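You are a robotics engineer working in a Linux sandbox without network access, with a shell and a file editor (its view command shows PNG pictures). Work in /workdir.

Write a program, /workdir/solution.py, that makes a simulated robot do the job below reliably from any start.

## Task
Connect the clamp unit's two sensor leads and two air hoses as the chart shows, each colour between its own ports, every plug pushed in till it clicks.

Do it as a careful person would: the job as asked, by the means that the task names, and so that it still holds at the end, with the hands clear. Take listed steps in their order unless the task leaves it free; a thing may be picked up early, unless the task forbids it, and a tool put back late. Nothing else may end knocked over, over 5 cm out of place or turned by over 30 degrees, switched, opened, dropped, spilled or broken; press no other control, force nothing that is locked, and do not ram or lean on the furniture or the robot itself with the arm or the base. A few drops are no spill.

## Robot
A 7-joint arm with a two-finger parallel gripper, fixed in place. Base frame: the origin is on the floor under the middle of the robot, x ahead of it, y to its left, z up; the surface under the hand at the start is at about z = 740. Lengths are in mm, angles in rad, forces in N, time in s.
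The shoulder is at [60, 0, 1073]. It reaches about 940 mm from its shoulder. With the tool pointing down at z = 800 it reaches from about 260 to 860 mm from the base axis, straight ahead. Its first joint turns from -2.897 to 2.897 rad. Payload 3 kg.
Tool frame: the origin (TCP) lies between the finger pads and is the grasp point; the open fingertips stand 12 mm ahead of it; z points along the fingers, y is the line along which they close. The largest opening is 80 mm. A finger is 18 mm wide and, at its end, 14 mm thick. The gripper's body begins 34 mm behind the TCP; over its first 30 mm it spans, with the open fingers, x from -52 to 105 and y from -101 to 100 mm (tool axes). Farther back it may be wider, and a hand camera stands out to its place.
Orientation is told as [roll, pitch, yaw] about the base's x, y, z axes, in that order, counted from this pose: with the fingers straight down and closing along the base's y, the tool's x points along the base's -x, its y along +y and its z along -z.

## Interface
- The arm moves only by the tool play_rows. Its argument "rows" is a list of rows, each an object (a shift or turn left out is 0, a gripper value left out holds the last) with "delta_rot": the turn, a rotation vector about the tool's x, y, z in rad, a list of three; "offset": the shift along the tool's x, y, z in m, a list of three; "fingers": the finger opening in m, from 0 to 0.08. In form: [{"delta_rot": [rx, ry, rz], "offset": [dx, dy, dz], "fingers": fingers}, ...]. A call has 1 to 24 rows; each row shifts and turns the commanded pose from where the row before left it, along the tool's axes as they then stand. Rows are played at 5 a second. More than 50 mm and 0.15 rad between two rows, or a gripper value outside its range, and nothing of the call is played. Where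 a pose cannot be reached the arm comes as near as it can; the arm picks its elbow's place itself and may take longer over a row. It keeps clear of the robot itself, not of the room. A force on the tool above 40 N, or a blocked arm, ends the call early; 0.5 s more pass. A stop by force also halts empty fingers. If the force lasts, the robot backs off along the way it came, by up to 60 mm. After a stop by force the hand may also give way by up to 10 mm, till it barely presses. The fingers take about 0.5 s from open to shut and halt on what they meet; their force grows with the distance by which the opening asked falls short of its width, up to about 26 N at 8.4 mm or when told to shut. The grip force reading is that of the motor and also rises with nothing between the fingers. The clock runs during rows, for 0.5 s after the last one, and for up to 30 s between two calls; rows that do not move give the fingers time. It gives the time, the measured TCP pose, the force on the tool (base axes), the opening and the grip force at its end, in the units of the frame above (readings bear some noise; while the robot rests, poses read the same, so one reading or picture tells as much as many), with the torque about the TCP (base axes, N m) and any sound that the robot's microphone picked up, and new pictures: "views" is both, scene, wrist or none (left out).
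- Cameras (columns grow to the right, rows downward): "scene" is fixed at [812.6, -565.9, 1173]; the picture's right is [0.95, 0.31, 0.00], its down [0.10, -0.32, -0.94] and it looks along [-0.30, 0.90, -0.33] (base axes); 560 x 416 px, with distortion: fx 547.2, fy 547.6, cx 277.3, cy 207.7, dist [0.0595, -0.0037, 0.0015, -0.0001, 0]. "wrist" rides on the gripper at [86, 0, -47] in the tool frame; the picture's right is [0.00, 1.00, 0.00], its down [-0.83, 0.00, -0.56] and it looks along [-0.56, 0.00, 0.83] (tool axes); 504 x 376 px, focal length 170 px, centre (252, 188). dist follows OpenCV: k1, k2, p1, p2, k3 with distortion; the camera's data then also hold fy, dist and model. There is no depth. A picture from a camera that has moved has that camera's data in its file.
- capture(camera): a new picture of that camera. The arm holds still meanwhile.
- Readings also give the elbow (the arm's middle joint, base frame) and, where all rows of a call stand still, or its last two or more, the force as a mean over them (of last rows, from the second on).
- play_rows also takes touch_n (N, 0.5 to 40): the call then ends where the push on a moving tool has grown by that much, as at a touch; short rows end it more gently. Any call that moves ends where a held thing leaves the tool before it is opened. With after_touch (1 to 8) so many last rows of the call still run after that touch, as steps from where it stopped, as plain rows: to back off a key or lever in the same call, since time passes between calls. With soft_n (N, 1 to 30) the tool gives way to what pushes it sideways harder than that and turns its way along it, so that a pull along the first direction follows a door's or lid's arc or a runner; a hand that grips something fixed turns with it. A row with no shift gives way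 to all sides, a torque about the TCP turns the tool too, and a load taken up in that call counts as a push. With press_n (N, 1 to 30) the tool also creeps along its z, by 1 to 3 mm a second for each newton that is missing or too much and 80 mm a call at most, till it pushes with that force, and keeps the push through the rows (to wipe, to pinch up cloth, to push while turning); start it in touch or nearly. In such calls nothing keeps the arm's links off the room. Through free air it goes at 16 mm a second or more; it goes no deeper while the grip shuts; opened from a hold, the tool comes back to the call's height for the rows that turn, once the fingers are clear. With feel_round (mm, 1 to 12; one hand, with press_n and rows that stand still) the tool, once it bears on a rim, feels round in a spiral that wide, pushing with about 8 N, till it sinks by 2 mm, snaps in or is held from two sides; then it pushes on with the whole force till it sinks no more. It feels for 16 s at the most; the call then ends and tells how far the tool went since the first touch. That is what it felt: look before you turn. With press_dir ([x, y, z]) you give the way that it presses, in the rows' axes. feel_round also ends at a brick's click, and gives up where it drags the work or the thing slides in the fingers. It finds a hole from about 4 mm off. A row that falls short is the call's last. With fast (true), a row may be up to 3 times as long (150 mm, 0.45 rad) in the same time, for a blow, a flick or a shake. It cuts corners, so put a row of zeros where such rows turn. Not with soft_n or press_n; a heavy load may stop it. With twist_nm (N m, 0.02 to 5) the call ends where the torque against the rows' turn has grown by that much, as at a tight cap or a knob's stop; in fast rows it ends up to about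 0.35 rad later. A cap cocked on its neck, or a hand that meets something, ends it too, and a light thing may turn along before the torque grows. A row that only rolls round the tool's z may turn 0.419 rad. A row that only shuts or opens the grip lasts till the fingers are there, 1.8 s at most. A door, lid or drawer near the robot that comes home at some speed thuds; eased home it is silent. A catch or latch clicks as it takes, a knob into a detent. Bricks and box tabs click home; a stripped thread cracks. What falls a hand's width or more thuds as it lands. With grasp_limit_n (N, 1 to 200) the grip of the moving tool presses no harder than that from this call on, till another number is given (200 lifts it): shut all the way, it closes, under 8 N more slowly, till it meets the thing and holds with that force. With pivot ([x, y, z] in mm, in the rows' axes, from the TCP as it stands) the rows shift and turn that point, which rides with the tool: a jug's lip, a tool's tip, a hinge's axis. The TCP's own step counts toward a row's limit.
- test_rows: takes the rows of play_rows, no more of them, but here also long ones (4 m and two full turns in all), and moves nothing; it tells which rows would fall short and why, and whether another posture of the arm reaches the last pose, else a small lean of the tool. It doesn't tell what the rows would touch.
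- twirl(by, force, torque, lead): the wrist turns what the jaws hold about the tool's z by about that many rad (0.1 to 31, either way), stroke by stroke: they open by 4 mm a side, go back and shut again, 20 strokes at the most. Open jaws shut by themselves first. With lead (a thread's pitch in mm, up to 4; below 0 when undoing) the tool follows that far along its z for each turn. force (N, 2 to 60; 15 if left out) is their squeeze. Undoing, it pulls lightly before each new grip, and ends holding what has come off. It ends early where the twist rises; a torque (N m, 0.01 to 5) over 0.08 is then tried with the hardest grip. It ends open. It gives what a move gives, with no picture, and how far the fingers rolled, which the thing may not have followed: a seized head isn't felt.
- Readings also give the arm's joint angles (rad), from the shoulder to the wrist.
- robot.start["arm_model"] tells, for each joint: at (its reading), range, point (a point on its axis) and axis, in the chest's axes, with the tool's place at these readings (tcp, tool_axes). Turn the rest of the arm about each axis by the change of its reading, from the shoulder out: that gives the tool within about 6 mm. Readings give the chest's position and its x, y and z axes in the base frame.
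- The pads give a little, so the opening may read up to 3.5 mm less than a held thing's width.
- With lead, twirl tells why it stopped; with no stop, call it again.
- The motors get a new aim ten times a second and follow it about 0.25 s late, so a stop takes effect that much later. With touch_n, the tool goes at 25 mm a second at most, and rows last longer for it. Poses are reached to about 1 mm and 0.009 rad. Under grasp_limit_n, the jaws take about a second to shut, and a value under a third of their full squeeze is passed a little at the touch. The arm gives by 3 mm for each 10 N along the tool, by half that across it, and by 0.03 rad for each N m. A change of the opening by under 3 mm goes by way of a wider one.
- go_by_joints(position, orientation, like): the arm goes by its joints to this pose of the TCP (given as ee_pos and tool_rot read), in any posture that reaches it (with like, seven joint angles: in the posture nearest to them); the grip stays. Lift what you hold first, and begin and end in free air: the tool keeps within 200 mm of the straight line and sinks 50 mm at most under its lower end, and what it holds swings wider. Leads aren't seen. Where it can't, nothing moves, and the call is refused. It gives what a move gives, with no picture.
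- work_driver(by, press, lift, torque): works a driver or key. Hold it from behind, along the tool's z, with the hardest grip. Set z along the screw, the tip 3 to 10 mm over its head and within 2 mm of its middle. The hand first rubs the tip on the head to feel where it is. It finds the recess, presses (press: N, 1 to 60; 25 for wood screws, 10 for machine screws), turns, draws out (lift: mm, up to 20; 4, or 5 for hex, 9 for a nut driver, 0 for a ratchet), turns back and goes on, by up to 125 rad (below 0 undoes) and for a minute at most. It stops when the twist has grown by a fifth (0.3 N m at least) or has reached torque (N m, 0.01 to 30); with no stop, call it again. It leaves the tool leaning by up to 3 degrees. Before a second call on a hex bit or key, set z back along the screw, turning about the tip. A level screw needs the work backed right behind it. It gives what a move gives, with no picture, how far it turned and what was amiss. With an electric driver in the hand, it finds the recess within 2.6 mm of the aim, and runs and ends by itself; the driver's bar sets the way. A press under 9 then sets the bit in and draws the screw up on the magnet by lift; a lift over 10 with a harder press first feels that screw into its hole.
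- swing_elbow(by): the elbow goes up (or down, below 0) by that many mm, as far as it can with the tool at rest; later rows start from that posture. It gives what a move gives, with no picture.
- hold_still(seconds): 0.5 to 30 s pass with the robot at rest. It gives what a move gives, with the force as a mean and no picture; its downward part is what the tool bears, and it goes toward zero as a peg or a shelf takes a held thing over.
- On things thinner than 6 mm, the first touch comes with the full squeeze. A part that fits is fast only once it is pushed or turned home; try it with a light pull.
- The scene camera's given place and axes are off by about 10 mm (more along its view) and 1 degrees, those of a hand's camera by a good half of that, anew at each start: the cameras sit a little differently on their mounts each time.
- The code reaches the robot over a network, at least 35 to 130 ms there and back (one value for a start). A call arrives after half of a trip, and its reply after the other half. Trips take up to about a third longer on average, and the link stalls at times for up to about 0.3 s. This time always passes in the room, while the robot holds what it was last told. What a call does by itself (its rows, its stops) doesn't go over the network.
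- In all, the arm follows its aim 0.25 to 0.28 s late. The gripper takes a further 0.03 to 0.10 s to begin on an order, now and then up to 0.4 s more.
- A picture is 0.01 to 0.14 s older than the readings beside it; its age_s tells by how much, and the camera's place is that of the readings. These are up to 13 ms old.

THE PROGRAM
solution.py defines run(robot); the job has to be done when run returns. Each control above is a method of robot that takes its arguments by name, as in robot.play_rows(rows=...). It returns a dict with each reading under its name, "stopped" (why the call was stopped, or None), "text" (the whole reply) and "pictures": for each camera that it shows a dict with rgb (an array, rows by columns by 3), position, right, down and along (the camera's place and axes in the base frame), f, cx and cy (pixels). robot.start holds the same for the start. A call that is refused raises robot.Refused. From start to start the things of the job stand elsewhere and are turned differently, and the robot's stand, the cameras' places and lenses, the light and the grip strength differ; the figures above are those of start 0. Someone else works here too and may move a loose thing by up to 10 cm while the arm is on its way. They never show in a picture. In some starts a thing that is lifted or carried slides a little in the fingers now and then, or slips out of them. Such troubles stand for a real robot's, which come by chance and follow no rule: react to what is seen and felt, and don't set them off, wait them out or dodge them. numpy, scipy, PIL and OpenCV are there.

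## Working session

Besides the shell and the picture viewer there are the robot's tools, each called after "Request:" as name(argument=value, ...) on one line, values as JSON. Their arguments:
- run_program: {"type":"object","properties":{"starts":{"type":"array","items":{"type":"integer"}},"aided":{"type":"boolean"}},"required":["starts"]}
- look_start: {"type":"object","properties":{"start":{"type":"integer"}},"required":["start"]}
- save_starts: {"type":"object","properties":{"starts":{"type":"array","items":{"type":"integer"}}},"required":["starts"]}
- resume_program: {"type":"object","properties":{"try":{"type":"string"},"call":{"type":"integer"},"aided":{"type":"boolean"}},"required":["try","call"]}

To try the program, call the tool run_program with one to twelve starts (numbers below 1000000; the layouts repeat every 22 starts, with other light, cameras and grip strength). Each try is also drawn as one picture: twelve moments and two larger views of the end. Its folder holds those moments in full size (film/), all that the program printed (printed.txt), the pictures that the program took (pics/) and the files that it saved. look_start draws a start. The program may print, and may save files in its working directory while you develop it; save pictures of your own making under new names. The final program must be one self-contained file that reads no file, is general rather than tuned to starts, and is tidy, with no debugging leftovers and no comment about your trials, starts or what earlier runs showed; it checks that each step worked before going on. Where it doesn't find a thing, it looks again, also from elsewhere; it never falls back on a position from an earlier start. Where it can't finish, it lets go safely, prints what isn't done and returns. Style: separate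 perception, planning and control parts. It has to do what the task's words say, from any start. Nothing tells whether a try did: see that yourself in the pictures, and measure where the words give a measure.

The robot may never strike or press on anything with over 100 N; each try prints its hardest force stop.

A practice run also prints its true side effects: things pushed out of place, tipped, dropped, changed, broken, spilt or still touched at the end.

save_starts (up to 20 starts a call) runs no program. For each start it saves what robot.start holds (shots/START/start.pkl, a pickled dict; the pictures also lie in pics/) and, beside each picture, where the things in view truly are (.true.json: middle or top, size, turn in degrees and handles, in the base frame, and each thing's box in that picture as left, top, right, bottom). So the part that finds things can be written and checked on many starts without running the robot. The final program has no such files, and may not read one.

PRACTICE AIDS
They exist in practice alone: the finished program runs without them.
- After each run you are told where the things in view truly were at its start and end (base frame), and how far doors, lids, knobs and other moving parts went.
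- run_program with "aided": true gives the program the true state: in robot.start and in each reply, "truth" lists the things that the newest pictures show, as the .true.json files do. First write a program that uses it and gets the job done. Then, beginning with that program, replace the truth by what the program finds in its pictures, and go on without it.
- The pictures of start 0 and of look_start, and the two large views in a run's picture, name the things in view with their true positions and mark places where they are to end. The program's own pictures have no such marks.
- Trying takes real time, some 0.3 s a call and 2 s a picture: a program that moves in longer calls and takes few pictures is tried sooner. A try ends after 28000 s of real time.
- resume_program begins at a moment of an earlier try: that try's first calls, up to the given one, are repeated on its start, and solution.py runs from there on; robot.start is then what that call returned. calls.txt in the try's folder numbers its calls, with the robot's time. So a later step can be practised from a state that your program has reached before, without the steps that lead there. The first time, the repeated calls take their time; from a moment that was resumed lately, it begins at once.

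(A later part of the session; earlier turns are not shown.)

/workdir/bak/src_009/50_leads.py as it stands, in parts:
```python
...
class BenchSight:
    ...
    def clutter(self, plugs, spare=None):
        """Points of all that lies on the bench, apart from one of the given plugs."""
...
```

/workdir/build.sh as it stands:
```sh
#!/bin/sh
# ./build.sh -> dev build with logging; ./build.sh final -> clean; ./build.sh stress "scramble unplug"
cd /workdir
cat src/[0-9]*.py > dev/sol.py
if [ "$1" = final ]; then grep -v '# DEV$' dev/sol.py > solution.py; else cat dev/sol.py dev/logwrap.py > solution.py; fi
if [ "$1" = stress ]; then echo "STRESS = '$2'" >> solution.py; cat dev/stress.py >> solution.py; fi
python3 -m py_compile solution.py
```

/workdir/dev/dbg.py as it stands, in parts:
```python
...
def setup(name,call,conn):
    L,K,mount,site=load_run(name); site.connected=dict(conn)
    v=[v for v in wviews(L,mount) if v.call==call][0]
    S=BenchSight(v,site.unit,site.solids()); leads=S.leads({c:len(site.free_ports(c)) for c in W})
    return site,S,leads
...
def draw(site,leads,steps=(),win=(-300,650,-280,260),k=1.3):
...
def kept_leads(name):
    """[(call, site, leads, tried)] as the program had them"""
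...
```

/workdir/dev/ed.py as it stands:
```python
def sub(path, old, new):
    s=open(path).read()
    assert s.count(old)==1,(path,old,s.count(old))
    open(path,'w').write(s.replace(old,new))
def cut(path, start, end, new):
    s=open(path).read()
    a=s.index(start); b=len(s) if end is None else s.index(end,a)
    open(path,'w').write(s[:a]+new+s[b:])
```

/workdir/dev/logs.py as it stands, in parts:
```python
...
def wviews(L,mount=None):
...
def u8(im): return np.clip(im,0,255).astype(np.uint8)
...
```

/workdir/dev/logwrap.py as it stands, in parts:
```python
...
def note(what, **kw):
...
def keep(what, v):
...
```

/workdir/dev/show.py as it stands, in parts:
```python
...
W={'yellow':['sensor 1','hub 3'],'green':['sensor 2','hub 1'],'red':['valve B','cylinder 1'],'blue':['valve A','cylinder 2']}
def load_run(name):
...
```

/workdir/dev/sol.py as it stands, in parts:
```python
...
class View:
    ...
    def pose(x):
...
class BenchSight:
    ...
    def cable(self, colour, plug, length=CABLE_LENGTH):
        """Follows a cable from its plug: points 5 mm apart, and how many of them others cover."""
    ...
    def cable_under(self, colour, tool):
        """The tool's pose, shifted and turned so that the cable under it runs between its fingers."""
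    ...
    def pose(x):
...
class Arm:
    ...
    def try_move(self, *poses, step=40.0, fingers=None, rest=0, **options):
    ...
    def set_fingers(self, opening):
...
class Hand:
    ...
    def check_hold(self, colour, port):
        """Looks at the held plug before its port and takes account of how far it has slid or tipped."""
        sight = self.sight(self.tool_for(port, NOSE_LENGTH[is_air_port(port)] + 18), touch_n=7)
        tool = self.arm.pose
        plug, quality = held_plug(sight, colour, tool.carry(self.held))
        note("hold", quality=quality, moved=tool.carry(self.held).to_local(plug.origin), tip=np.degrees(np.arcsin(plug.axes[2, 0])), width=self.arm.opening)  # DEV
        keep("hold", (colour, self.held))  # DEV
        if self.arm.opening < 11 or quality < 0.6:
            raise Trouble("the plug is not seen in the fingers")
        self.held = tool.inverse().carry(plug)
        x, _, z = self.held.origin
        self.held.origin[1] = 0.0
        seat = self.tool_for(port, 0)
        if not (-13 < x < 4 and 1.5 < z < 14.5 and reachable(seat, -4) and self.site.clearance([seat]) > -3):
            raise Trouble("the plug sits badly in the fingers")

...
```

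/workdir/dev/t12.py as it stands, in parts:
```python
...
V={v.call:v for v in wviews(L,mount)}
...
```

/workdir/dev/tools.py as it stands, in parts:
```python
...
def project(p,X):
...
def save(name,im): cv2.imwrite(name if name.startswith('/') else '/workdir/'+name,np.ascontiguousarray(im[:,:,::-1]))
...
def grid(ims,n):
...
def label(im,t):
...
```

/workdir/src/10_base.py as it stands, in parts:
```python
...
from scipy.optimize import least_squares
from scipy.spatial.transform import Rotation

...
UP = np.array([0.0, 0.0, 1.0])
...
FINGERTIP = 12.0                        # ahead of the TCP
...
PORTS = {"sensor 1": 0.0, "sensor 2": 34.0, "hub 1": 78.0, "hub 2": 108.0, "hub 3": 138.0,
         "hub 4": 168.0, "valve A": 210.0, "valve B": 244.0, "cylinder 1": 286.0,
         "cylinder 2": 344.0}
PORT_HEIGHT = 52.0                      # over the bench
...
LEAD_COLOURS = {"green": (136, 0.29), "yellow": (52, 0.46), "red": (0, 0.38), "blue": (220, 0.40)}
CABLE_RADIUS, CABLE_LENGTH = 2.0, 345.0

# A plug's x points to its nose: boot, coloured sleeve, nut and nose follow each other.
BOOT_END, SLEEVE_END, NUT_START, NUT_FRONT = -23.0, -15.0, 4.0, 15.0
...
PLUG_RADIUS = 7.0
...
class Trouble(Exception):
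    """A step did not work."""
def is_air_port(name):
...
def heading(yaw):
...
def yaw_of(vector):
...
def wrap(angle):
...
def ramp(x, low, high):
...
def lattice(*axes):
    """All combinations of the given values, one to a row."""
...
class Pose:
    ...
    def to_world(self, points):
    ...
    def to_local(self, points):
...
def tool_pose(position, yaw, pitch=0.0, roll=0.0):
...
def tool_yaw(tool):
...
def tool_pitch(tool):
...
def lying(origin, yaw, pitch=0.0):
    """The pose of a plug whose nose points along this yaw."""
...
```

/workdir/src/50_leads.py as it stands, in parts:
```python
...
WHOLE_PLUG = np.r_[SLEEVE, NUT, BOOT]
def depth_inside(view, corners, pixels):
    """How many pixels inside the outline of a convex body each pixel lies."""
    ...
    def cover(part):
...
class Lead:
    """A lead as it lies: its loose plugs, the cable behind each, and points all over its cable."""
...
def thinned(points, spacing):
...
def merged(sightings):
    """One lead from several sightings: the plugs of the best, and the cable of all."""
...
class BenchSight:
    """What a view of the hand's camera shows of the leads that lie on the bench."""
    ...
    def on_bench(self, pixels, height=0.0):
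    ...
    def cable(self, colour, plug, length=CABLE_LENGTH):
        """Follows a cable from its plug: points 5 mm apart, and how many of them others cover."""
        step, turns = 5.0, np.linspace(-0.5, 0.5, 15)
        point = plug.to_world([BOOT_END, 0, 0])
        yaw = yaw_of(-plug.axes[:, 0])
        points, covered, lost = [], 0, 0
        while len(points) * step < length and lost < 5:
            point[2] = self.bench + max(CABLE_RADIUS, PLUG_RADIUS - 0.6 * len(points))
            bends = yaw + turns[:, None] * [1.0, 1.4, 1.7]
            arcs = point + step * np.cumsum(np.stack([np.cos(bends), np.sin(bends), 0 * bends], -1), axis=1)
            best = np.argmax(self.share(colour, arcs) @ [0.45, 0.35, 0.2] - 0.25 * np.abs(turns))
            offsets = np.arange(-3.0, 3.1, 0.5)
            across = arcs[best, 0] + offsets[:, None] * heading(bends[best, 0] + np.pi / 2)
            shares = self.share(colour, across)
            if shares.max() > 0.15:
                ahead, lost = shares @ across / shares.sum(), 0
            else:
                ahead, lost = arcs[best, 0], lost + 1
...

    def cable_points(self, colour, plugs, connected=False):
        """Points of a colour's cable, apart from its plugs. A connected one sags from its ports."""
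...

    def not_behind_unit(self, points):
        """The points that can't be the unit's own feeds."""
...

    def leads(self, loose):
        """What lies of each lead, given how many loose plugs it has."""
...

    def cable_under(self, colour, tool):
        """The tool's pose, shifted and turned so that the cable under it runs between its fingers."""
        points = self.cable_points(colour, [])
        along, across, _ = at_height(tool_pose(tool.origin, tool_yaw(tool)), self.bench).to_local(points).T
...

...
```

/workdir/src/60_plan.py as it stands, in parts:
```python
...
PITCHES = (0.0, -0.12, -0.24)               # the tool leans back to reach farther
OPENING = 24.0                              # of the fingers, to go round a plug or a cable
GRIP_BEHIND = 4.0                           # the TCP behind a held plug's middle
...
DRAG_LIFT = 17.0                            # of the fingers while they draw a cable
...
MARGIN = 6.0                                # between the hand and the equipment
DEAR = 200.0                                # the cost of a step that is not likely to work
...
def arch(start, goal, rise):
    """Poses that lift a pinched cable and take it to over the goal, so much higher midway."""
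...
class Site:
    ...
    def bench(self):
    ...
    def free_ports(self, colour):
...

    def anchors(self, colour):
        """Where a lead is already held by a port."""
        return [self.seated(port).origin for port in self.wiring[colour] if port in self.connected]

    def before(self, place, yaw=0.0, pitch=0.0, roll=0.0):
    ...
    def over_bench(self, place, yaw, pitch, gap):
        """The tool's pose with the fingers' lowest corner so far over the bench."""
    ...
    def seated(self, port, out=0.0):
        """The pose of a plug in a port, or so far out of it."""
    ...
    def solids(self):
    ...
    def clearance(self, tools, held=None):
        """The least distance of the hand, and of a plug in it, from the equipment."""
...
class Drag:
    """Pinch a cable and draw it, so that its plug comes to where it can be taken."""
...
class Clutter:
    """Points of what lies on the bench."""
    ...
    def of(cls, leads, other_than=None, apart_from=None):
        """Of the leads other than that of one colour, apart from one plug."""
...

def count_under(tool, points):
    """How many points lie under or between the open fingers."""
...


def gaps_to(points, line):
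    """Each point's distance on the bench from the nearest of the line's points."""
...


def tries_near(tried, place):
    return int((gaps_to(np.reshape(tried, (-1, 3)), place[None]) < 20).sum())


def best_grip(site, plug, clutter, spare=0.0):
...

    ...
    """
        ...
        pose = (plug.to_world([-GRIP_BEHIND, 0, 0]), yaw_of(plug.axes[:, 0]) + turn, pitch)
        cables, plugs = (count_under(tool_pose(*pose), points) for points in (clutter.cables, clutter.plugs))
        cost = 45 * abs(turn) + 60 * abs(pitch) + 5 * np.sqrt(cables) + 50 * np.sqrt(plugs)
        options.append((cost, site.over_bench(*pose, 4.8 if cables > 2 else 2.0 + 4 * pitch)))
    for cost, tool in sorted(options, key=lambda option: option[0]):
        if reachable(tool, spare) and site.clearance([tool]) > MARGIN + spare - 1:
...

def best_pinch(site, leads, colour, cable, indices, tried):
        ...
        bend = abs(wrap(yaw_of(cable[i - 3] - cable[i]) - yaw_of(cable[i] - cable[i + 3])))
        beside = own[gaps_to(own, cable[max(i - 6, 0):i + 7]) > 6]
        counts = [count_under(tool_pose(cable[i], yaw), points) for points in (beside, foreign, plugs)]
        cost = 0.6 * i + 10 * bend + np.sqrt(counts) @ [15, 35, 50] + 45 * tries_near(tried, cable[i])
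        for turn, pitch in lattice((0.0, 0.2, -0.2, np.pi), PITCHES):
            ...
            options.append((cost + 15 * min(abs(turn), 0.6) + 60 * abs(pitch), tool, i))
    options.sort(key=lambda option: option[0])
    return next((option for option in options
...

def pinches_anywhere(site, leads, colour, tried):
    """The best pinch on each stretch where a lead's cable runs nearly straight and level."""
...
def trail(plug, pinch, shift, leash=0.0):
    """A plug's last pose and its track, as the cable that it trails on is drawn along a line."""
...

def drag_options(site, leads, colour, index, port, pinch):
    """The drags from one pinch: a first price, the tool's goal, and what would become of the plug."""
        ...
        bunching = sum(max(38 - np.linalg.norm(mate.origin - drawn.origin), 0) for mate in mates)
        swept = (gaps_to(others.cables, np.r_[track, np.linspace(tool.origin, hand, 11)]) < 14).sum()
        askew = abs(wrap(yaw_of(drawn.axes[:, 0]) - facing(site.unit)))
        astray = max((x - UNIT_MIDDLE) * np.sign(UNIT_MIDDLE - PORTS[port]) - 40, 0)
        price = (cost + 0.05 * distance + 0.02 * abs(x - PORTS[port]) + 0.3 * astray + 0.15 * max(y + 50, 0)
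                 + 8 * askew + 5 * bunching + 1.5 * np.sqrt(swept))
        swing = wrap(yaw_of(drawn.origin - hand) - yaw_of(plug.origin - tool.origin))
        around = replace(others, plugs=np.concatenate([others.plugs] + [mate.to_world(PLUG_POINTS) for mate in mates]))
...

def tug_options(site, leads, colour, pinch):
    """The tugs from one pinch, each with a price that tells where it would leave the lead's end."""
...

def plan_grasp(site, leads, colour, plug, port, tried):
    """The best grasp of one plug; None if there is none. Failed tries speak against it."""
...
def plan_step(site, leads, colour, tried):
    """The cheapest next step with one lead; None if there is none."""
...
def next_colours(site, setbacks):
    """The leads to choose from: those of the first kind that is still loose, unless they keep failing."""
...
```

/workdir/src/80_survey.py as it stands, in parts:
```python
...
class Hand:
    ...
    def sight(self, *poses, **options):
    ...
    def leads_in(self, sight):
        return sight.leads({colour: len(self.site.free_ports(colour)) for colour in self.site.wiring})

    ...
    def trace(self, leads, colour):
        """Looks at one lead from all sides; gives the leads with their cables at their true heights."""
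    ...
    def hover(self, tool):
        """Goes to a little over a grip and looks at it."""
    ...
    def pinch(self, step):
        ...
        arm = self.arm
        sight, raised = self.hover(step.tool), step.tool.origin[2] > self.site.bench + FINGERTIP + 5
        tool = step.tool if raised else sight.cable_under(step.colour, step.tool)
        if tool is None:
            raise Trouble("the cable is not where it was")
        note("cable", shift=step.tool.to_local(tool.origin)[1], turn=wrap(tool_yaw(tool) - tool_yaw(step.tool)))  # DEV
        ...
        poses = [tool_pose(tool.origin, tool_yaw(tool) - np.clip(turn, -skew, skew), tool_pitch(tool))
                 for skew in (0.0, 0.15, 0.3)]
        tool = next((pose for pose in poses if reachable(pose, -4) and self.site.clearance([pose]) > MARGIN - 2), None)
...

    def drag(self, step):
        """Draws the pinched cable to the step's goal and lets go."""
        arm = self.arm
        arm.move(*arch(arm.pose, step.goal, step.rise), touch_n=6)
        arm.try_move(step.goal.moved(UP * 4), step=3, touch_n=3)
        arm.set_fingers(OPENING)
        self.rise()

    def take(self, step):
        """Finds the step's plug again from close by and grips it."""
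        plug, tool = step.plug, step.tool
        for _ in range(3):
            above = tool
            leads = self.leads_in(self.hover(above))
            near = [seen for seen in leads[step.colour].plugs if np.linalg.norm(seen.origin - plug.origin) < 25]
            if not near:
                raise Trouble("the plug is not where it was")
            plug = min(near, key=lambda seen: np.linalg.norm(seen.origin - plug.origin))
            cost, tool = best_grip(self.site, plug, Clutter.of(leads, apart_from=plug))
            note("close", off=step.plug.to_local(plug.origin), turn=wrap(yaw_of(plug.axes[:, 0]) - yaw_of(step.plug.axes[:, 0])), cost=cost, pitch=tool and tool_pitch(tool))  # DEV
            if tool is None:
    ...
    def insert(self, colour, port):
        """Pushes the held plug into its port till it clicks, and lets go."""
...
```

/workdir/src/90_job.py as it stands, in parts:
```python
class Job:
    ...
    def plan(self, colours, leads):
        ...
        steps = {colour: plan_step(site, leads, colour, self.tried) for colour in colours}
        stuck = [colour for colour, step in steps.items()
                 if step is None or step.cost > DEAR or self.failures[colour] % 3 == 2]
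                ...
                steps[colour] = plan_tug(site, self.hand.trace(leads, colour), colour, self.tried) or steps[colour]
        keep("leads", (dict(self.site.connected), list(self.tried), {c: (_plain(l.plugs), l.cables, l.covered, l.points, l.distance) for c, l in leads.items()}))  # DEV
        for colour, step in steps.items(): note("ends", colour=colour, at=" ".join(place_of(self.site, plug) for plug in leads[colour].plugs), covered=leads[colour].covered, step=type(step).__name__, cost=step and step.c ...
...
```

```bash
cd /workdir/dev && python3 - <<'EOF'
from show import *
ims=[]
for name,idx in (('018_start2',[48,65,91,133,320,331]),('018_start18',[117,133,144])):
    L,K,mount,site=load_run(name); V={v.call:v for v in wviews(L,mount)}
    for c in idx:
        c=min(V,key=lambda k:abs(k-c)); ims.append(label(u8(V[c].rgb),name[-7:]+' %d'%c))
save('v/a.png',grid(ims,3))
EOF
python3 show.py c 018_start18 128 131 | cut -c1-150;  python3 show.py c 018_start2 55 57 | cut -c1-150; python3 show.py c 018_start2 331 335 | cut -c1-150; sed -n '/^346/,$p' ../runs/018_start2/notes.txt | grep -v " seat \| pull \| close \|chosen\| cable shift" | sed 's/covered=. //; s/landing=None //; s/colour=//; s/short=[-0-9.]* //; s/quality=//' | cut -c1-100 | head -32
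```

```text
128 ['set_fingers', 'pinch'] {} 4 [  35.7 -101.8  -37.4] F [0.3 0.1 0.6] 2.7  
129 ['drag', 'advance'] {'touch_n': 6} 17 [ 140.5 -119.3   97.2] F [-1.3  0.4 -3.7] 2.7  stopped in row 10: the force on the tool changed by as much 
130 ['set_fingers', 'let_go'] {} 4 [ 139.8 -118.5   97.4] F [-3.7  3.5 -4.4] 17.0  
131 ['let_go', '_stress_run'] {} 2 [ 139.5 -118.9  126.3] F [-4.   3.3 -5. ] 20.0 pop 
55 ['set_fingers', 'pinch'] {} 4 [  46.3 -144.4  -39.1] F [ 0.2 -0.5  3.8] 2.3  
56 ['drag', 'advance'] {'touch_n': 6} 6 [  53.2 -153.1  -21.4] F [-2.1  3.9  0.8] 2.3  stopped in row 3: the force on the tool changed by as much a
57 ['set_fingers', 'let_go'] {} 4 [  53.4 -153.5  -22.6] F [0.4 0.6 0.1] 20.0  
331 ['check_hold', 'insert'] {'touch_n': 7} 3 [138.3 -46.9   5.6] F [ 1.1  0.  -0.5] 13.6  
332 ['insert', 'connect'] {'touch_n': 6} 5 [137.9 -31.7   4.5] F [0.1 0.6 1.8] 13.6  
333 ['push_home', 'insert'] {'touch_n': 15} 12 [137.7 -20.8   4.4] F [ 0.2 -2.1 -0.4] 13.6  stopped in row 10: the force on the tool changed by as muc
334 ['push_home', 'insert'] {'press_n': 17, 'feel_round': 6} 4 [137.9 -21.2   5.5] F [ 1.2 -1.9 -0.1] 13.6  stopped in row 4: it sank and bears again,
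335 ['back_out', 'insert'] {'touch_n': 20} 9 [138.2 -44.8   5.9] F [1.1 0.  0.1] 13.6  
346 hold 0.89 moved=[0.4,0.3,-0.1] tip=0.79 width=13.60
348 push clicked=False miss=[-0.1,-3.5,-2.6]
349 feel clicked=False miss=[-1.0,-3.7,-3.2]
350 trouble text=the plug did not click into hub 3
360 ends yellow at=(106,-114,8d) step=Grasp cost=48.73 port=hub 3
368 grip width=14.50
370 hold 0.75 moved=[-2.0,1.1,1.8] tip=5.12 width=14.60
372 push clicked=False miss=[-0.9,-9.1,-0.7]
373 feel clicked=True miss=[0.7,-1.1,3.1]
376 hold 0.84 moved=[19.0,0.5,-3.7] tip=20.87 width=12.90
376 trouble text=the plug sits badly in the fingers
390 grip width=13.60
391 push clicked=False miss=[-0.2,2.6,0.0]
406 ends yellow at=(147,-85,-30d) step=Drag cost=144.76 port=
414 pinch width=2.20 pitch=0.00 at=(184,-119,-55d) to=(-137,-109,179d)
426 ends yellow at=(-104,-72,29d) step=Drag cost=79.35 port=
435 pinch width=0.00 pitch=0.00 at=(-143,-74,89d) to=(-117,-159,-178d)
435 trouble text=the cable was missed
444 ends yellow at=(-98,-78,31d) step=Drag cost=93.93 port=
446 trouble text=the cable cannot be pinched where it lies
461 ends yellow at=(-98,-77,30d) step=Drag cost=130.24 port=
468 pinch width=2.60 pitch=0.00 at=(-131,-121,58d) to=(-66,-184,120d)
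480 ends yellow at=(-82,-131,87d) step=Grasp cost=65.93 port=hub 3
486 trouble text=the fingers came down on something
497 ends yellow at=(-81,-129,75d) step=Drag cost=101.71 port=
505 pinch width=2.60 pitch=0.00 at=(-105,-156,130d) to=(-68,-170,-157d)
520 ends yellow at=(-69,-129,78d) step=Drag cost=83.26 port=
528 pinch width=2.60 pitch=0.00 at=(-30,-158,4d) to=(-62,-209,-33d)
542 ends yellow at=(-35,-171,-42d) step=Grasp cost=25.00 port=hub 3
550 grip width=12.90
552 hold 0.90 moved=[-0.2,0.3,0.4] tip=-0.71 width=12.90
554 push clicked=True miss=[-0.1,0.1,0.1]
```

View /workdir/v/a.png

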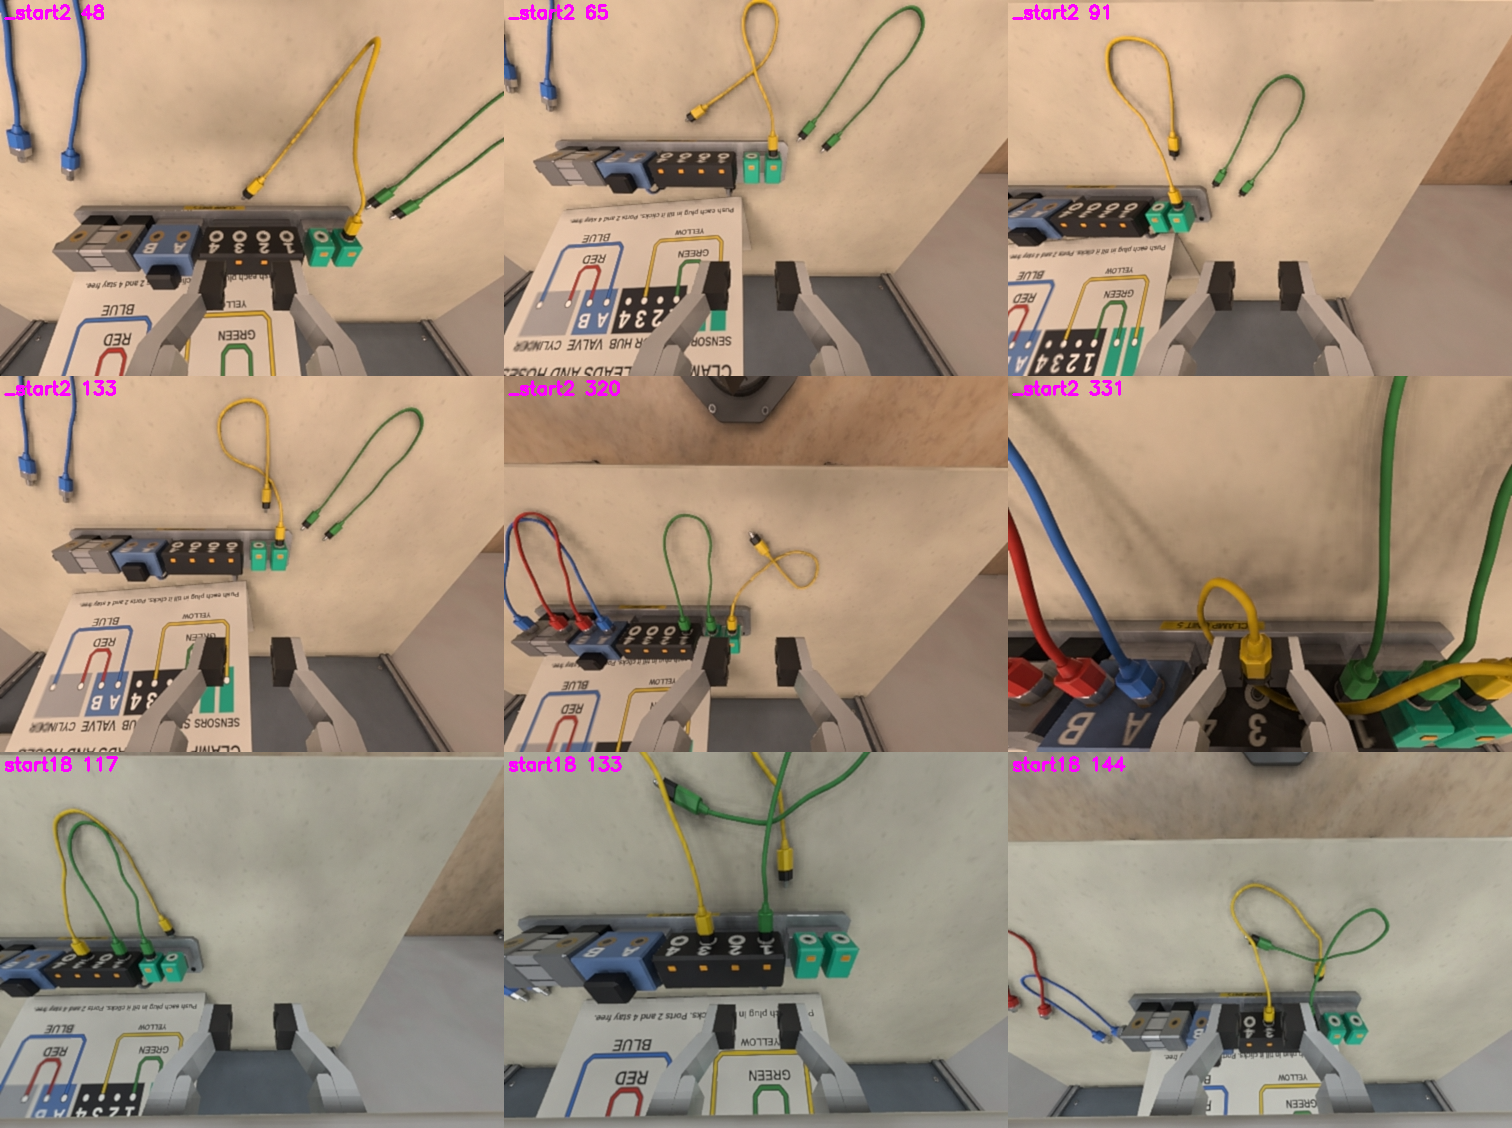

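```bash
cd /workdir && cp -r src bak/src_018 && cat > /tmp/e5.py <<'EOF'
import sys; sys.path.insert(0,'dev')
from ed import *
P='src/60_plan.py'
sub('src/10_base.py','from scipy.spatial.transform','from scipy.sparse.csgraph import dijkstra, minimum_spanning_tree\nfrom scipy.spatial.transform')
sub(P,'''OPENING = 24.0  ''','''SKEWS = (0.0, 0.2, 0.38, 0.55)              # between the fingers and a cable that they pinch
OPENING = 24.0  ''')
cut(P,'def count_under','def gaps_to','''def count_under(tool, points, lowest=-18.0):
    """How many points lie under or between the open fingers, no lower than this from the TCP."""
    local = tool_pose(tool.origin, tool_yaw(tool)).to_local(points)
    return int(((np.abs(local[:, :2]) < (11, OPENING / 2 + 16)).all(1) & (-local[:, 2] > lowest)).sum())


''')
sub(P,'''def tries_near''','''def lengths_along(points, start):
    """How far each of a cable's points is from a start, along the cable."""
    points = np.r_[[start], points]
    gaps = np.linalg.norm(points[:, None] - points, axis=2)
    bridges = minimum_spanning_tree(gaps).toarray() > 0
    return dijkstra(gaps * ((gaps < 12) | bridges), directed=False, indices=0)[1:]


def tries_near''')
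cut(P,'''        counts = [count_under(tool_pose(cable[i], yaw), points)''','''    options.sort(key=lambda option: option[0])''','''        cost = 0.6 * i + 10 * bend + 45 * tries_near(tried, cable[i])
        for turn in SKEWS + tuple(-np.array(SKEWS[1:])) + (np.pi,):
            level = tool_pose(cable[i], yaw + turn)
            counts = [count_under(level, points) for points in (beside, foreign, plugs)]
            hooked = count_under(level, np.r_[beside, foreign], lowest=16)      # would rest on the pads
            price = cost + np.sqrt(counts) @ [15, 35, 50] + 60 * np.sqrt(hooked) + 25 * min(abs(turn), 0.55)
            options += [(price + 60 * abs(pitch), site.over_bench(cable[i], yaw + turn, pitch, gap), i)
                        for pitch in PITCHES]
''')
sub(P,'''        beside = own[gaps_to(own, cable[max(i - 6, 0):i + 7]) > 6]
''','''        beside = own[gaps_to(own, cable[max(i - 6, 0):i + 7]) > 6]
        gap = max(cable[i, 2] - site.bench - 10, 0.8)
''')
sub(P,'''        price = (cost + 0.05 * distance + 0.02 * abs(x - PORTS[port]) + 0.3 * astray + 0.15 * max(y + 50, 0)
                 + 8 * askew + 5 * bunching + 1.5 * np.sqrt(swept))
''','''        looped = any(changes_side(site, anchor, plug.origin, drawn.origin) for anchor in site.anchors(colour))
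        price = (cost + 0.05 * distance + 0.02 * abs(x - PORTS[port]) + 0.3 * astray + 0.3 * max(y + 60, 0)
                 + 8 * askew + 5 * bunching + 1.5 * np.sqrt(swept) + 40 * looped)
''')
sub(P,'''def drag_options''','''def changes_side(site, anchor, before, after):
    """Whether a loose plug passes under its own cable, where that leaves its port, or ends there."""
    before, after = (np.array([before, after]) - anchor) @ site.unit.axes[:, 0]
    return after * np.sign(before) < 30


def drag_options''')
cut(P,'def tug_options','def plan_grasp','''def tug_options(site, others, pinch, end, tail):
    """The tugs from one pinch, priced by where they would leave the end that trails so far behind it."""
    cost, tool, _ = pinch
    for distance, turn in lattice((50, 90, 140, 200, 260, 320), np.linspace(0, 2 * np.pi, 28, endpoint=False)):
        hand = tool.origin + distance * heading(turn)
        if not -180 < site.unit.to_local(hand)[1] < -95:
            continue
        drawn, track = trail(lying(end, 0.0), tool.origin, hand - tool.origin, tail)
        room, moved = gaps_to(track[-1:], others.cables)[0], np.linalg.norm(drawn.origin - end)
        swept = (gaps_to(others.cables, np.linspace(tool.origin, hand, 11)) < 14).sum()
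        price = (cost + 0.3 * tail + 0.05 * distance + 2 * np.sqrt(swept) + 70 * ramp(room, 70, 10)
                 + 0.3 * abs(site.unit.to_local(drawn.origin)[1] + 120) + 80 * ramp(moved, 60, 0))
        swing = wrap(yaw_of(drawn.origin - hand) - yaw_of(end - tool.origin))
        yield price, tool, site.over_bench(hand, tool_yaw(tool) + swing, tool_pitch(tool), 0.8)


def plan_tug(site, leads, colour, tried):
    """A drag that draws any stretch of a lead into the open, for when its plugs can't be got at."""
    lead, others, options = leads[colour], Clutter.of(leads, colour), []
    if len(lead.points) < 20:
        return None
    roots = [anchor + BOOT_END * site.unit.axes[:, 1] for anchor in site.anchors(colour)]
    lengths = lengths_along(lead.points, (roots or lead.points)[0])
    if not roots:
        lengths = lengths_along(lead.points, lead.points[lengths.argmax()])
    end = lead.points[np.argsort(lengths)[-4]]
    for pinch in pinches_anywhere(site, leads, colour, tried):
        length = lengths[gaps_to(lead.points, pinch[1].origin[None]).argmin()]
        tail = 0.8 * max(CABLE_LENGTH - length, 0)
        options += [option + (0.85 * length,) for option in tug_options(site, others, pinch, end, tail)]
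    for price, tool, goal, leash in sorted(options, key=lambda option: option[0]):
        rise = min(tool.origin[2] - goal.origin[2], 60.0) if is_raised(site, tool) else 0.0
        way = arch(tool, goal, rise) + [goal]
        spans = [[np.linalg.norm(pose.origin - root) for pose in way] for root in roots]
        if (all(max(span) <= max(span[0], leash) for span in spans) and all(map(reachable, way))
                and site.clearance(way) > MARGIN - 2):
            return Drag(colour, tool, goal, DEAR / 2 + price, rise)
    return None


''')
sub(P,'''def pinches_anywhere''','''def is_raised(site, pinch):
    """Whether a pinch is meant for a cable that does not lie on the bench."""
    return pinch.origin[2] > site.bench + FINGERTIP + 5


def pinches_anywhere''')
S='src/80_survey.py'
cut(S,'''        sight, raised = self.hover''','''        if tool is None:
            raise Trouble("the cable is not where''','''        sight = self.hover(step.tool)
        tool = step.tool if is_raised(self.site, step.tool) else sight.cable_under(step.colour, step.tool)
''')
sub(S,'''                 for skew in (0.0, 0.15, 0.3)]''','''                 for skew in SKEWS + (0.65,)]''')
cut(S,'    def drag(self, step)','    def take(self','''    def drag(self, step):
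        """Draws the pinched cable to the step's goal and lets go; one that goes taut is taken back."""
        arm = self.arm
        way = arch(arm.pose, step.goal, step.rise)
        drawn = arm.try_move(*way, touch_n=6)
        if drawn:
            arm.try_move(step.goal.moved(UP * 4), step=3, touch_n=3)
        else:
            reached = np.argmin([np.linalg.norm(pose.origin - arm.pose.origin) for pose in way])
            arm.try_move(*way[:max(reached, 1)][::-1], way[0].moved(UP * (4 - DRAG_LIFT)), touch_n=6)
        if step.rise:                   # wide open, so that no bight stays on a pad
            arm.set_fingers(OPENING + 20)
        else:
            arm.set_fingers(OPENING)
        self.rise()
        arm.set_fingers(OPENING)
        if not drawn:
            raise Trouble("the cable is caught")

''')
J='src/90_job.py'
cut(J,'''        stuck = [colour for''','''        keep("leads"''','''        costs = {colour: np.inf if step is None else step.cost + 70 * (self.failures[colour] % 3)
                 for colour, step in steps.items()}
        for colour, cost in costs.items():
            if cost > DEAR and len(leads[colour].points) and (site.anchors(colour) or min(costs.values()) > DEAR):
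                tug = plan_tug(site, self.hand.trace(leads, colour), colour, self.tried)
                note("tug", colour=colour, instead=cost, cost=tug and tug.cost, rise=tug and tug.rise)  # DEV
                if tug is not None and tug.cost < cost:
                    steps[colour] = tug
''')
EOF
python3 /tmp/e5.py && ./build.sh && cd dev && cat > t13.py <<'EOF'
from dbg import *
import time
ims=[]
for name,calls_ in eval(sys.argv[1]):
    for i,site,leads,tried in kept_leads(name):
        if i not in calls_: continue
        cols=[c for c in W if site.free_ports(c) and site.anchors(c)] or next_colours(site,dict.fromkeys(W,0))
        t=time.time(); steps=[plan_step(site,leads,c,tried if len(sys.argv)>2 else []) for c in cols]
        print(name,i,[(s.colour,type(s).__name__,round(s.cost)) if s else None for s in steps],round(time.time()-t,1))
        left=not is_air_port(W[cols[0]][0])
        ims.append(label(draw(site,leads,steps,win=(-220,280,-250,70) if left else (130,630,-250,70),k=1),'%s %d'%(name[-7:],i)))
save('v/a.png',grid(ims,3))
EOF
python3 t13.py "[('018_start1',[93,140]),('018_start2',[48,65,91,133,287,304]),('018_start18',[121])]"; python3 t12.py | tail -1; python3 t13.py "[('018_start1',[93,140]),('018_start2',[48,65,91,133,287,304]),('018_start18',[121])]" >/dev/null
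```

```text
018_start1 93 [('yellow', 'Drag', 74)] 0.8
018_start1 140 [('yellow', 'Drag', 60)] 0.6
018_start2 48 [('yellow', 'Drag', 74)] 1.8
018_start2 65 [('yellow', 'Drag', 115)] 1.0
018_start2 91 [('yellow', 'Grasp', 37)] 0.4
018_start2 133 [None] 0.0
018_start2 287 [('yellow', 'Drag', 97)] 1.4
018_start2 304 [('yellow', 'Drag', 65)] 0.6
018_start18 121 [('yellow', 'Drag', 259)] 1.8
2.6193909645080566 (np.float64(153.30888615814425), 60.0, array([  26.50141015, -113.30541121,   26.42553191]), array([ 215.43881049, -178.9000661 ,  -39.2       ]))
```

View /workdir/v/a.png

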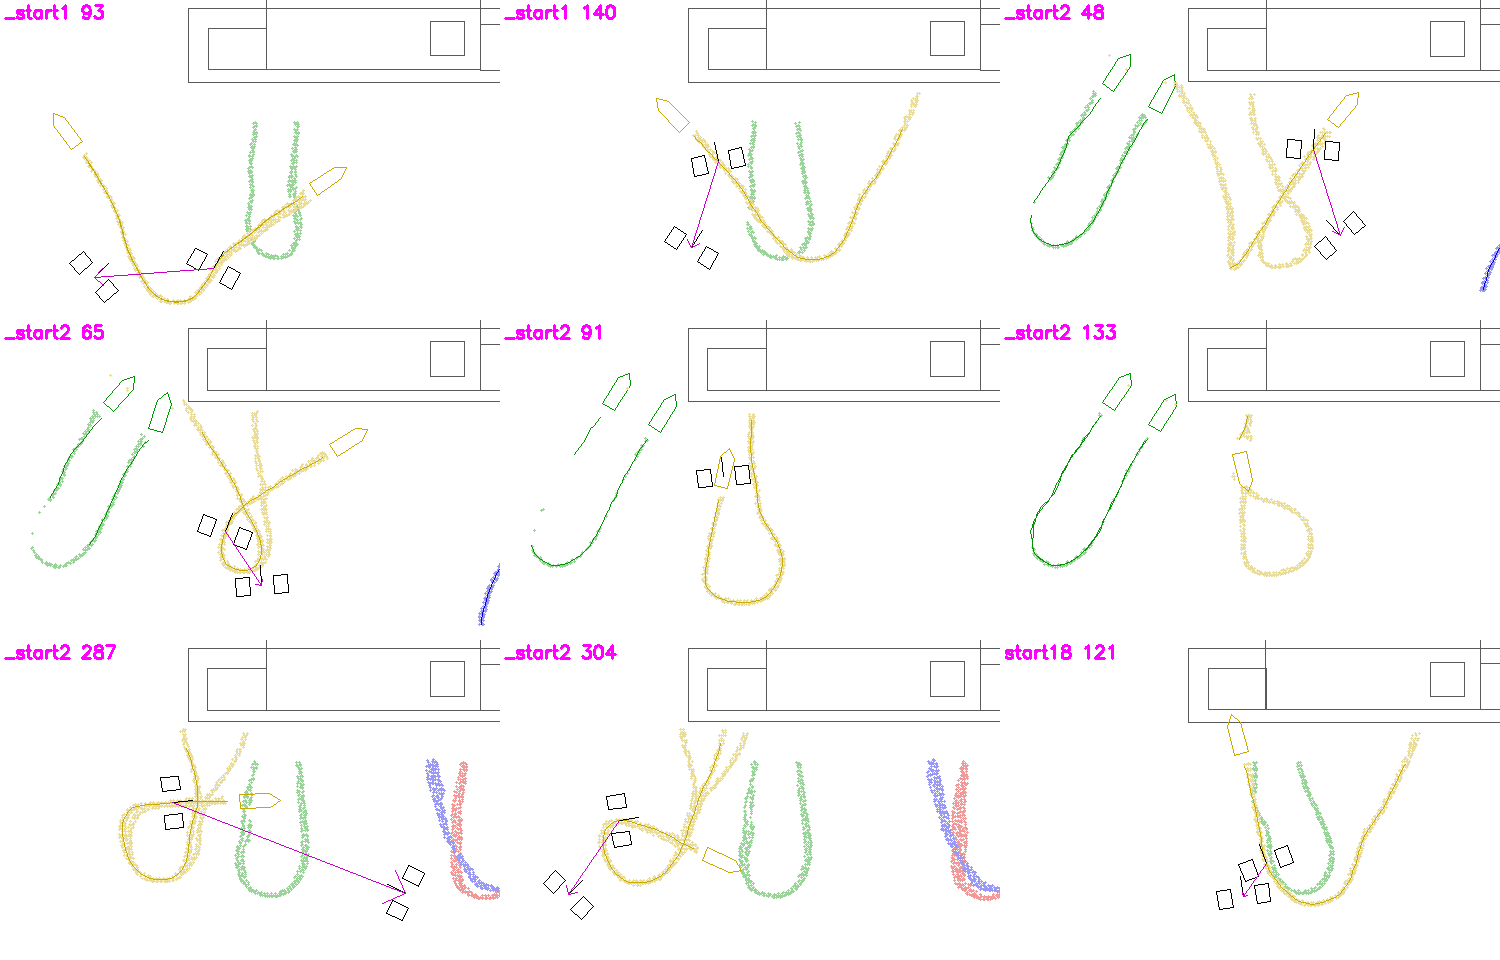

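```bash
cd /workdir && cat > /tmp/e6.py <<'EOF'
import sys; sys.path.insert(0,'dev')
from ed import *
L='src/50_leads.py'
sub(L,'''        """Follows a cable from its plug: points 5 mm apart, and how many of them others cover."""
        step, turns = 5.0, np.linspace(-0.5, 0.5, 15)
''','''        """Follows a cable from its plug down to the bench: points 5 mm apart, and how many others cover."""
        step, turns = 5.0, np.linspace(-0.5, 0.5, 15)
        sag = max(0.6, (plug.origin[2] - self.bench - CABLE_RADIUS) * step / SAG_LENGTH)
''')
sub(L,'''self.bench + max(CABLE_RADIUS, PLUG_RADIUS - 0.6 * len(points))''','''max(self.bench + CABLE_RADIUS, plug.origin[2] - sag * len(points))''')
cut(L,'    def cable_points','    def not_behind_unit','''    def cable_points(self, colour, plugs=(), seats=()):
        """Points of a colour's cable, apart from its loose plugs. It sags from the plugs that are seated."""
        pixels = np.argwhere(self.faint_maps[colour] > 0.4)[:, ::-1].astype(float)
        for plug in plugs:
            pixels = pixels[depth_inside(self.view, plug.to_world(WHOLE_PLUG), pixels) < -2.0]
        heights = np.full(len(pixels), CABLE_RADIUS + 0.5)
        if len(seats) == 2:
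            for _ in range(3):
                y = self.unit.to_local(self.on_bench(pixels, heights[:, None]))[:, 1]
                heights = CABLE_RADIUS + (PORT_HEIGHT - CABLE_RADIUS) * ramp(y, -185, -45)
        elif seats:
            leg = np.r_[[seats[0].to_world([BOOT_END, 0, 0])], self.cable(colour, seats[0], SAG_LENGTH)[0]]
            gaps = np.linalg.norm(pixels[:, None] - self.view.project(leg), axis=2)
            heights = np.where(gaps.min(1) < 6, leg[gaps.argmin(1), 2] - self.bench, heights)
        return thinned(self.not_behind_unit(self.on_bench(pixels, heights[:, None])), 2.5)

''')
cut(L,'    def leads(self, loose)','    def cable_under','''    def leads(self, seated):
        """What lies of each lead, given the poses of its plugs that are in ports."""
        leads = {}
        for colour, seats in seated.items():
            plugs = self.plugs(colour)[:2 - len(seats)] if len(seats) < 2 else []
            traces = [self.cable(colour, plug, CABLE_LENGTH - SAG_LENGTH * len(seats)) for plug in plugs]
            distance = max([np.linalg.norm(plug.origin - self.view.camera.origin) for plug in plugs], default=0)
            leads[colour] = Lead(plugs, [cable for cable, _ in traces], sum(covered for _, covered in traces),
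                                 self.cable_points(colour, plugs, seats), distance)
        return leads

''')
sub(L,"points = self.cable_points(colour, [])","points = self.cable_points(colour)")
sub('src/10_base.py','''CABLE_RADIUS, CABLE_LENGTH = 2.0, 345.0
''','''CABLE_RADIUS, CABLE_LENGTH = 2.0, 345.0
SAG_LENGTH = 125.0                      # of a cable, from a plug in its port down to the bench
''')
P='src/60_plan.py'
sub(P,'''    def anchors(self, colour):
        """Where a lead is already held by a port."""
        return [self.seated(port).origin for port in self.wiring[colour] if port in self.connected]
''','''    def seats(self, colour):
        """The poses of a lead's plugs that are in their ports."""
        return [self.seated(port) for port in self.wiring[colour] if port in self.connected]

    def anchors(self, colour):
        return [seat.origin for seat in self.seats(colour)]
''')
sub(P,"roots = [anchor + BOOT_END * site.unit.axes[:, 1] for anchor in site.anchors(colour)]","roots = [seat.to_world([BOOT_END, 0, 0]) for seat in site.seats(colour)]")
sub(P,'''        swept = (gaps_to(others.cables, np.r_[track, np.linspace(tool.origin, hand, 11)]) < 14).sum()
''','''        swept = sweeping(site, others, np.r_[track, np.linspace(tool.origin, hand, 11)])
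''')
sub(P,"+ 1.5 * np.sqrt(swept) + 40 * looped)","+ swept + 40 * looped)")
sub(P,'''        swept = (gaps_to(others.cables, np.linspace(tool.origin, hand, 11)) < 14).sum()
        price = (cost + 0.3 * tail + 0.05 * distance + 2 * np.sqrt(swept) + 70''','''        swept = 0 if is_raised(site, tool) else sweeping(site, others, np.linspace(tool.origin, hand, 21))
        price = (cost + 0.3 * tail + 0.05 * distance + swept + 70''')
sub(P,'''def changes_side''','''def sweeping(site, others, track):
    """The price of drawing something through other cables; higher where they stand off the bench."""
    heights = others.cables[gaps_to(others.cables, track) < 14, 2] - site.bench
    return 1.5 * np.sqrt(len(heights)) + 6 * np.sqrt((heights > 15).sum())


def changes_side''')
sub('src/80_survey.py',"sight.leads({colour: len(self.site.free_ports(colour)) for colour in self.site.wiring})","sight.leads({colour: self.site.seats(colour) for colour in self.site.wiring})")
EOF
python3 /tmp/e6.py && ./build.sh && cd dev && sed -i 's/leads({c:len(site.free_ports(c)) for c in W})/leads({c:site.seats(c) for c in W})/' dbg.py t12.py && cat > t14.py <<'EOF'
from dbg import *
import time
ims=[]
for name,calls_ in eval(sys.argv[1]):
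    L,K,mount,_=load_run(name); V={v.call:v for v in wviews(L,mount)}
    for i,site,leads,tried in kept_leads(name):
        if i not in calls_: continue
        j=i; vs=[]
        while any(s in L[j][3] for s in ('find_leads','trace')):
            if j in V and 'find_leads' in L[j][3]: vs.append(V[j])
            j-=1
        seen=[BenchSight(v,site.unit,site.solids()).leads({c:site.seats(c) for c in W}) for v in vs]
        leads={c:merged([s[c] for s in seen]) for c in W}
        cols=[c for c in W if site.free_ports(c) and site.anchors(c)] or next_colours(site,dict.fromkeys(W,0))
        t=time.time(); steps=[plan_step(site,leads,c,tried if len(sys.argv)>2 else []) for c in cols]
        print(name,i,len(vs),[(s.colour,type(s).__name__,round(s.cost)) if s else None for s in steps],round(time.time()-t,1))
        left=not is_air_port(W[cols[0]][0])
        ims.append(label(draw(site,leads,steps,win=(-220,280,-250,70) if left else (130,630,-250,70),k=1),'%s %d'%(name[-7:],i)))
save('v/a.png',grid(ims,3))
EOF
python3 t14.py "[('018_start1',[30,122,140]),('018_start2',[48,65,91,133,287,304]),('018_start18',[121]),('015_start9',[179]),('016_start9',[150])]"
```

```text
018_start1 30 1 [('green', 'Drag', 39)] 0.4
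018_start1 122 1 [('yellow', 'Grasp', 14)] 0.0
018_start1 140 1 [('yellow', 'Drag', 60)] 0.9
018_start2 48 2 [('yellow', 'Drag', 74)] 1.9
018_start2 65 2 [('yellow', 'Drag', 115)] 1.1
018_start2 91 1 [('yellow', 'Grasp', 40)] 0.3
018_start2 133 1 [None] 0.0
018_start2 287 3 [('yellow', 'Drag', 138)] 1.2
018_start2 304 4 [('yellow', 'Drag', 65)] 0.4
018_start18 121 1 [('yellow', 'Drag', 279)] 1.1
015_start9 179 1 [None, ('blue', 'Drag', 44)] 0.4
016_start9 150 1 [('blue', 'Drag', 59)] 1.4
```

View /workdir/v/a.png

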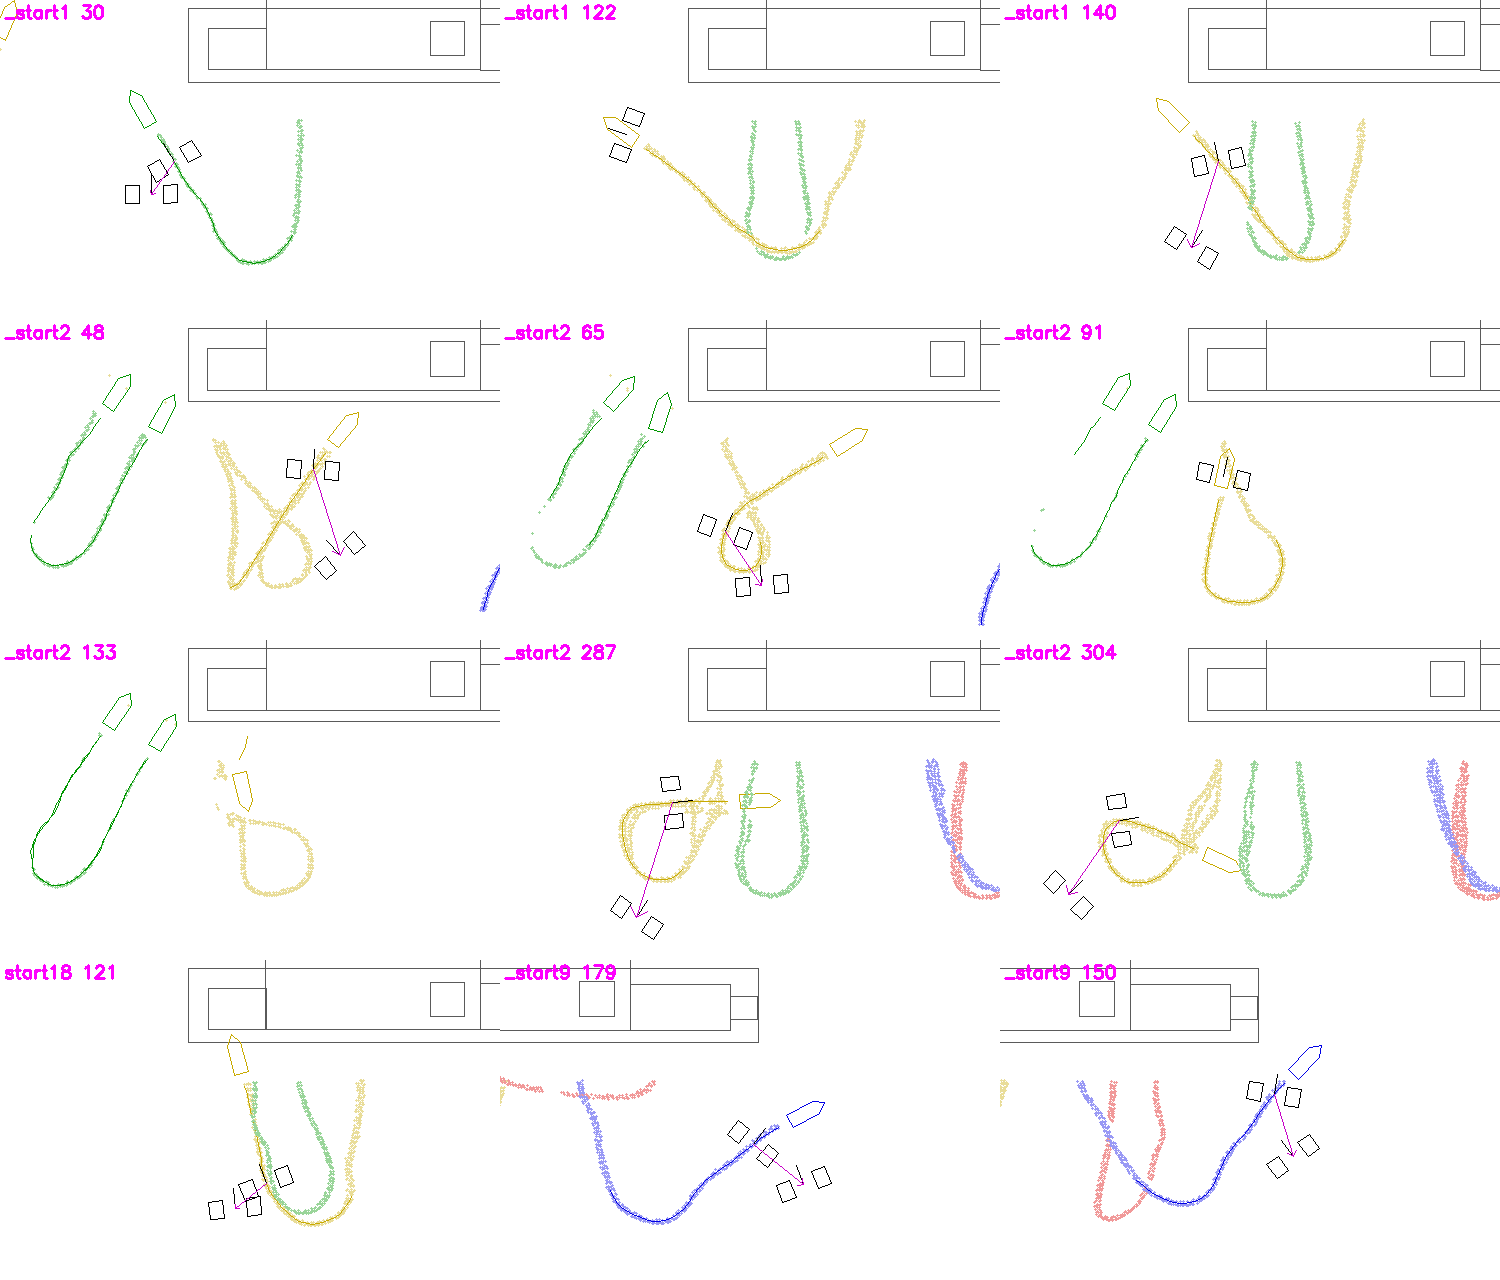

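```bash
cd /workdir && cat > /tmp/e7.py <<'EOF'
import sys; sys.path.insert(0,'dev')
from ed import *
P='src/60_plan.py'
sub(P,'''        cables, plugs = (count_under(tool_pose(*pose), points) for points in (clutter.cables, clutter.plugs))
        cost = 45 * abs(turn) + 60 * abs(pitch) + 5 * np.sqrt(cables) + 50 * np.sqrt(plugs)
''','''        cables, plugs = (count_under(tool_pose(*pose), points) for points in (clutter.cables, clutter.plugs))
        hooked = count_under(tool_pose(*pose), clutter.cables, lowest=12)
        cost = 45 * abs(turn) + 60 * abs(pitch) + np.sqrt([cables, plugs, hooked]) @ [5, 50, 20]
''')
EOF
python3 /tmp/e7.py && ./build.sh stress "drop"
```

```text
(no output)
```

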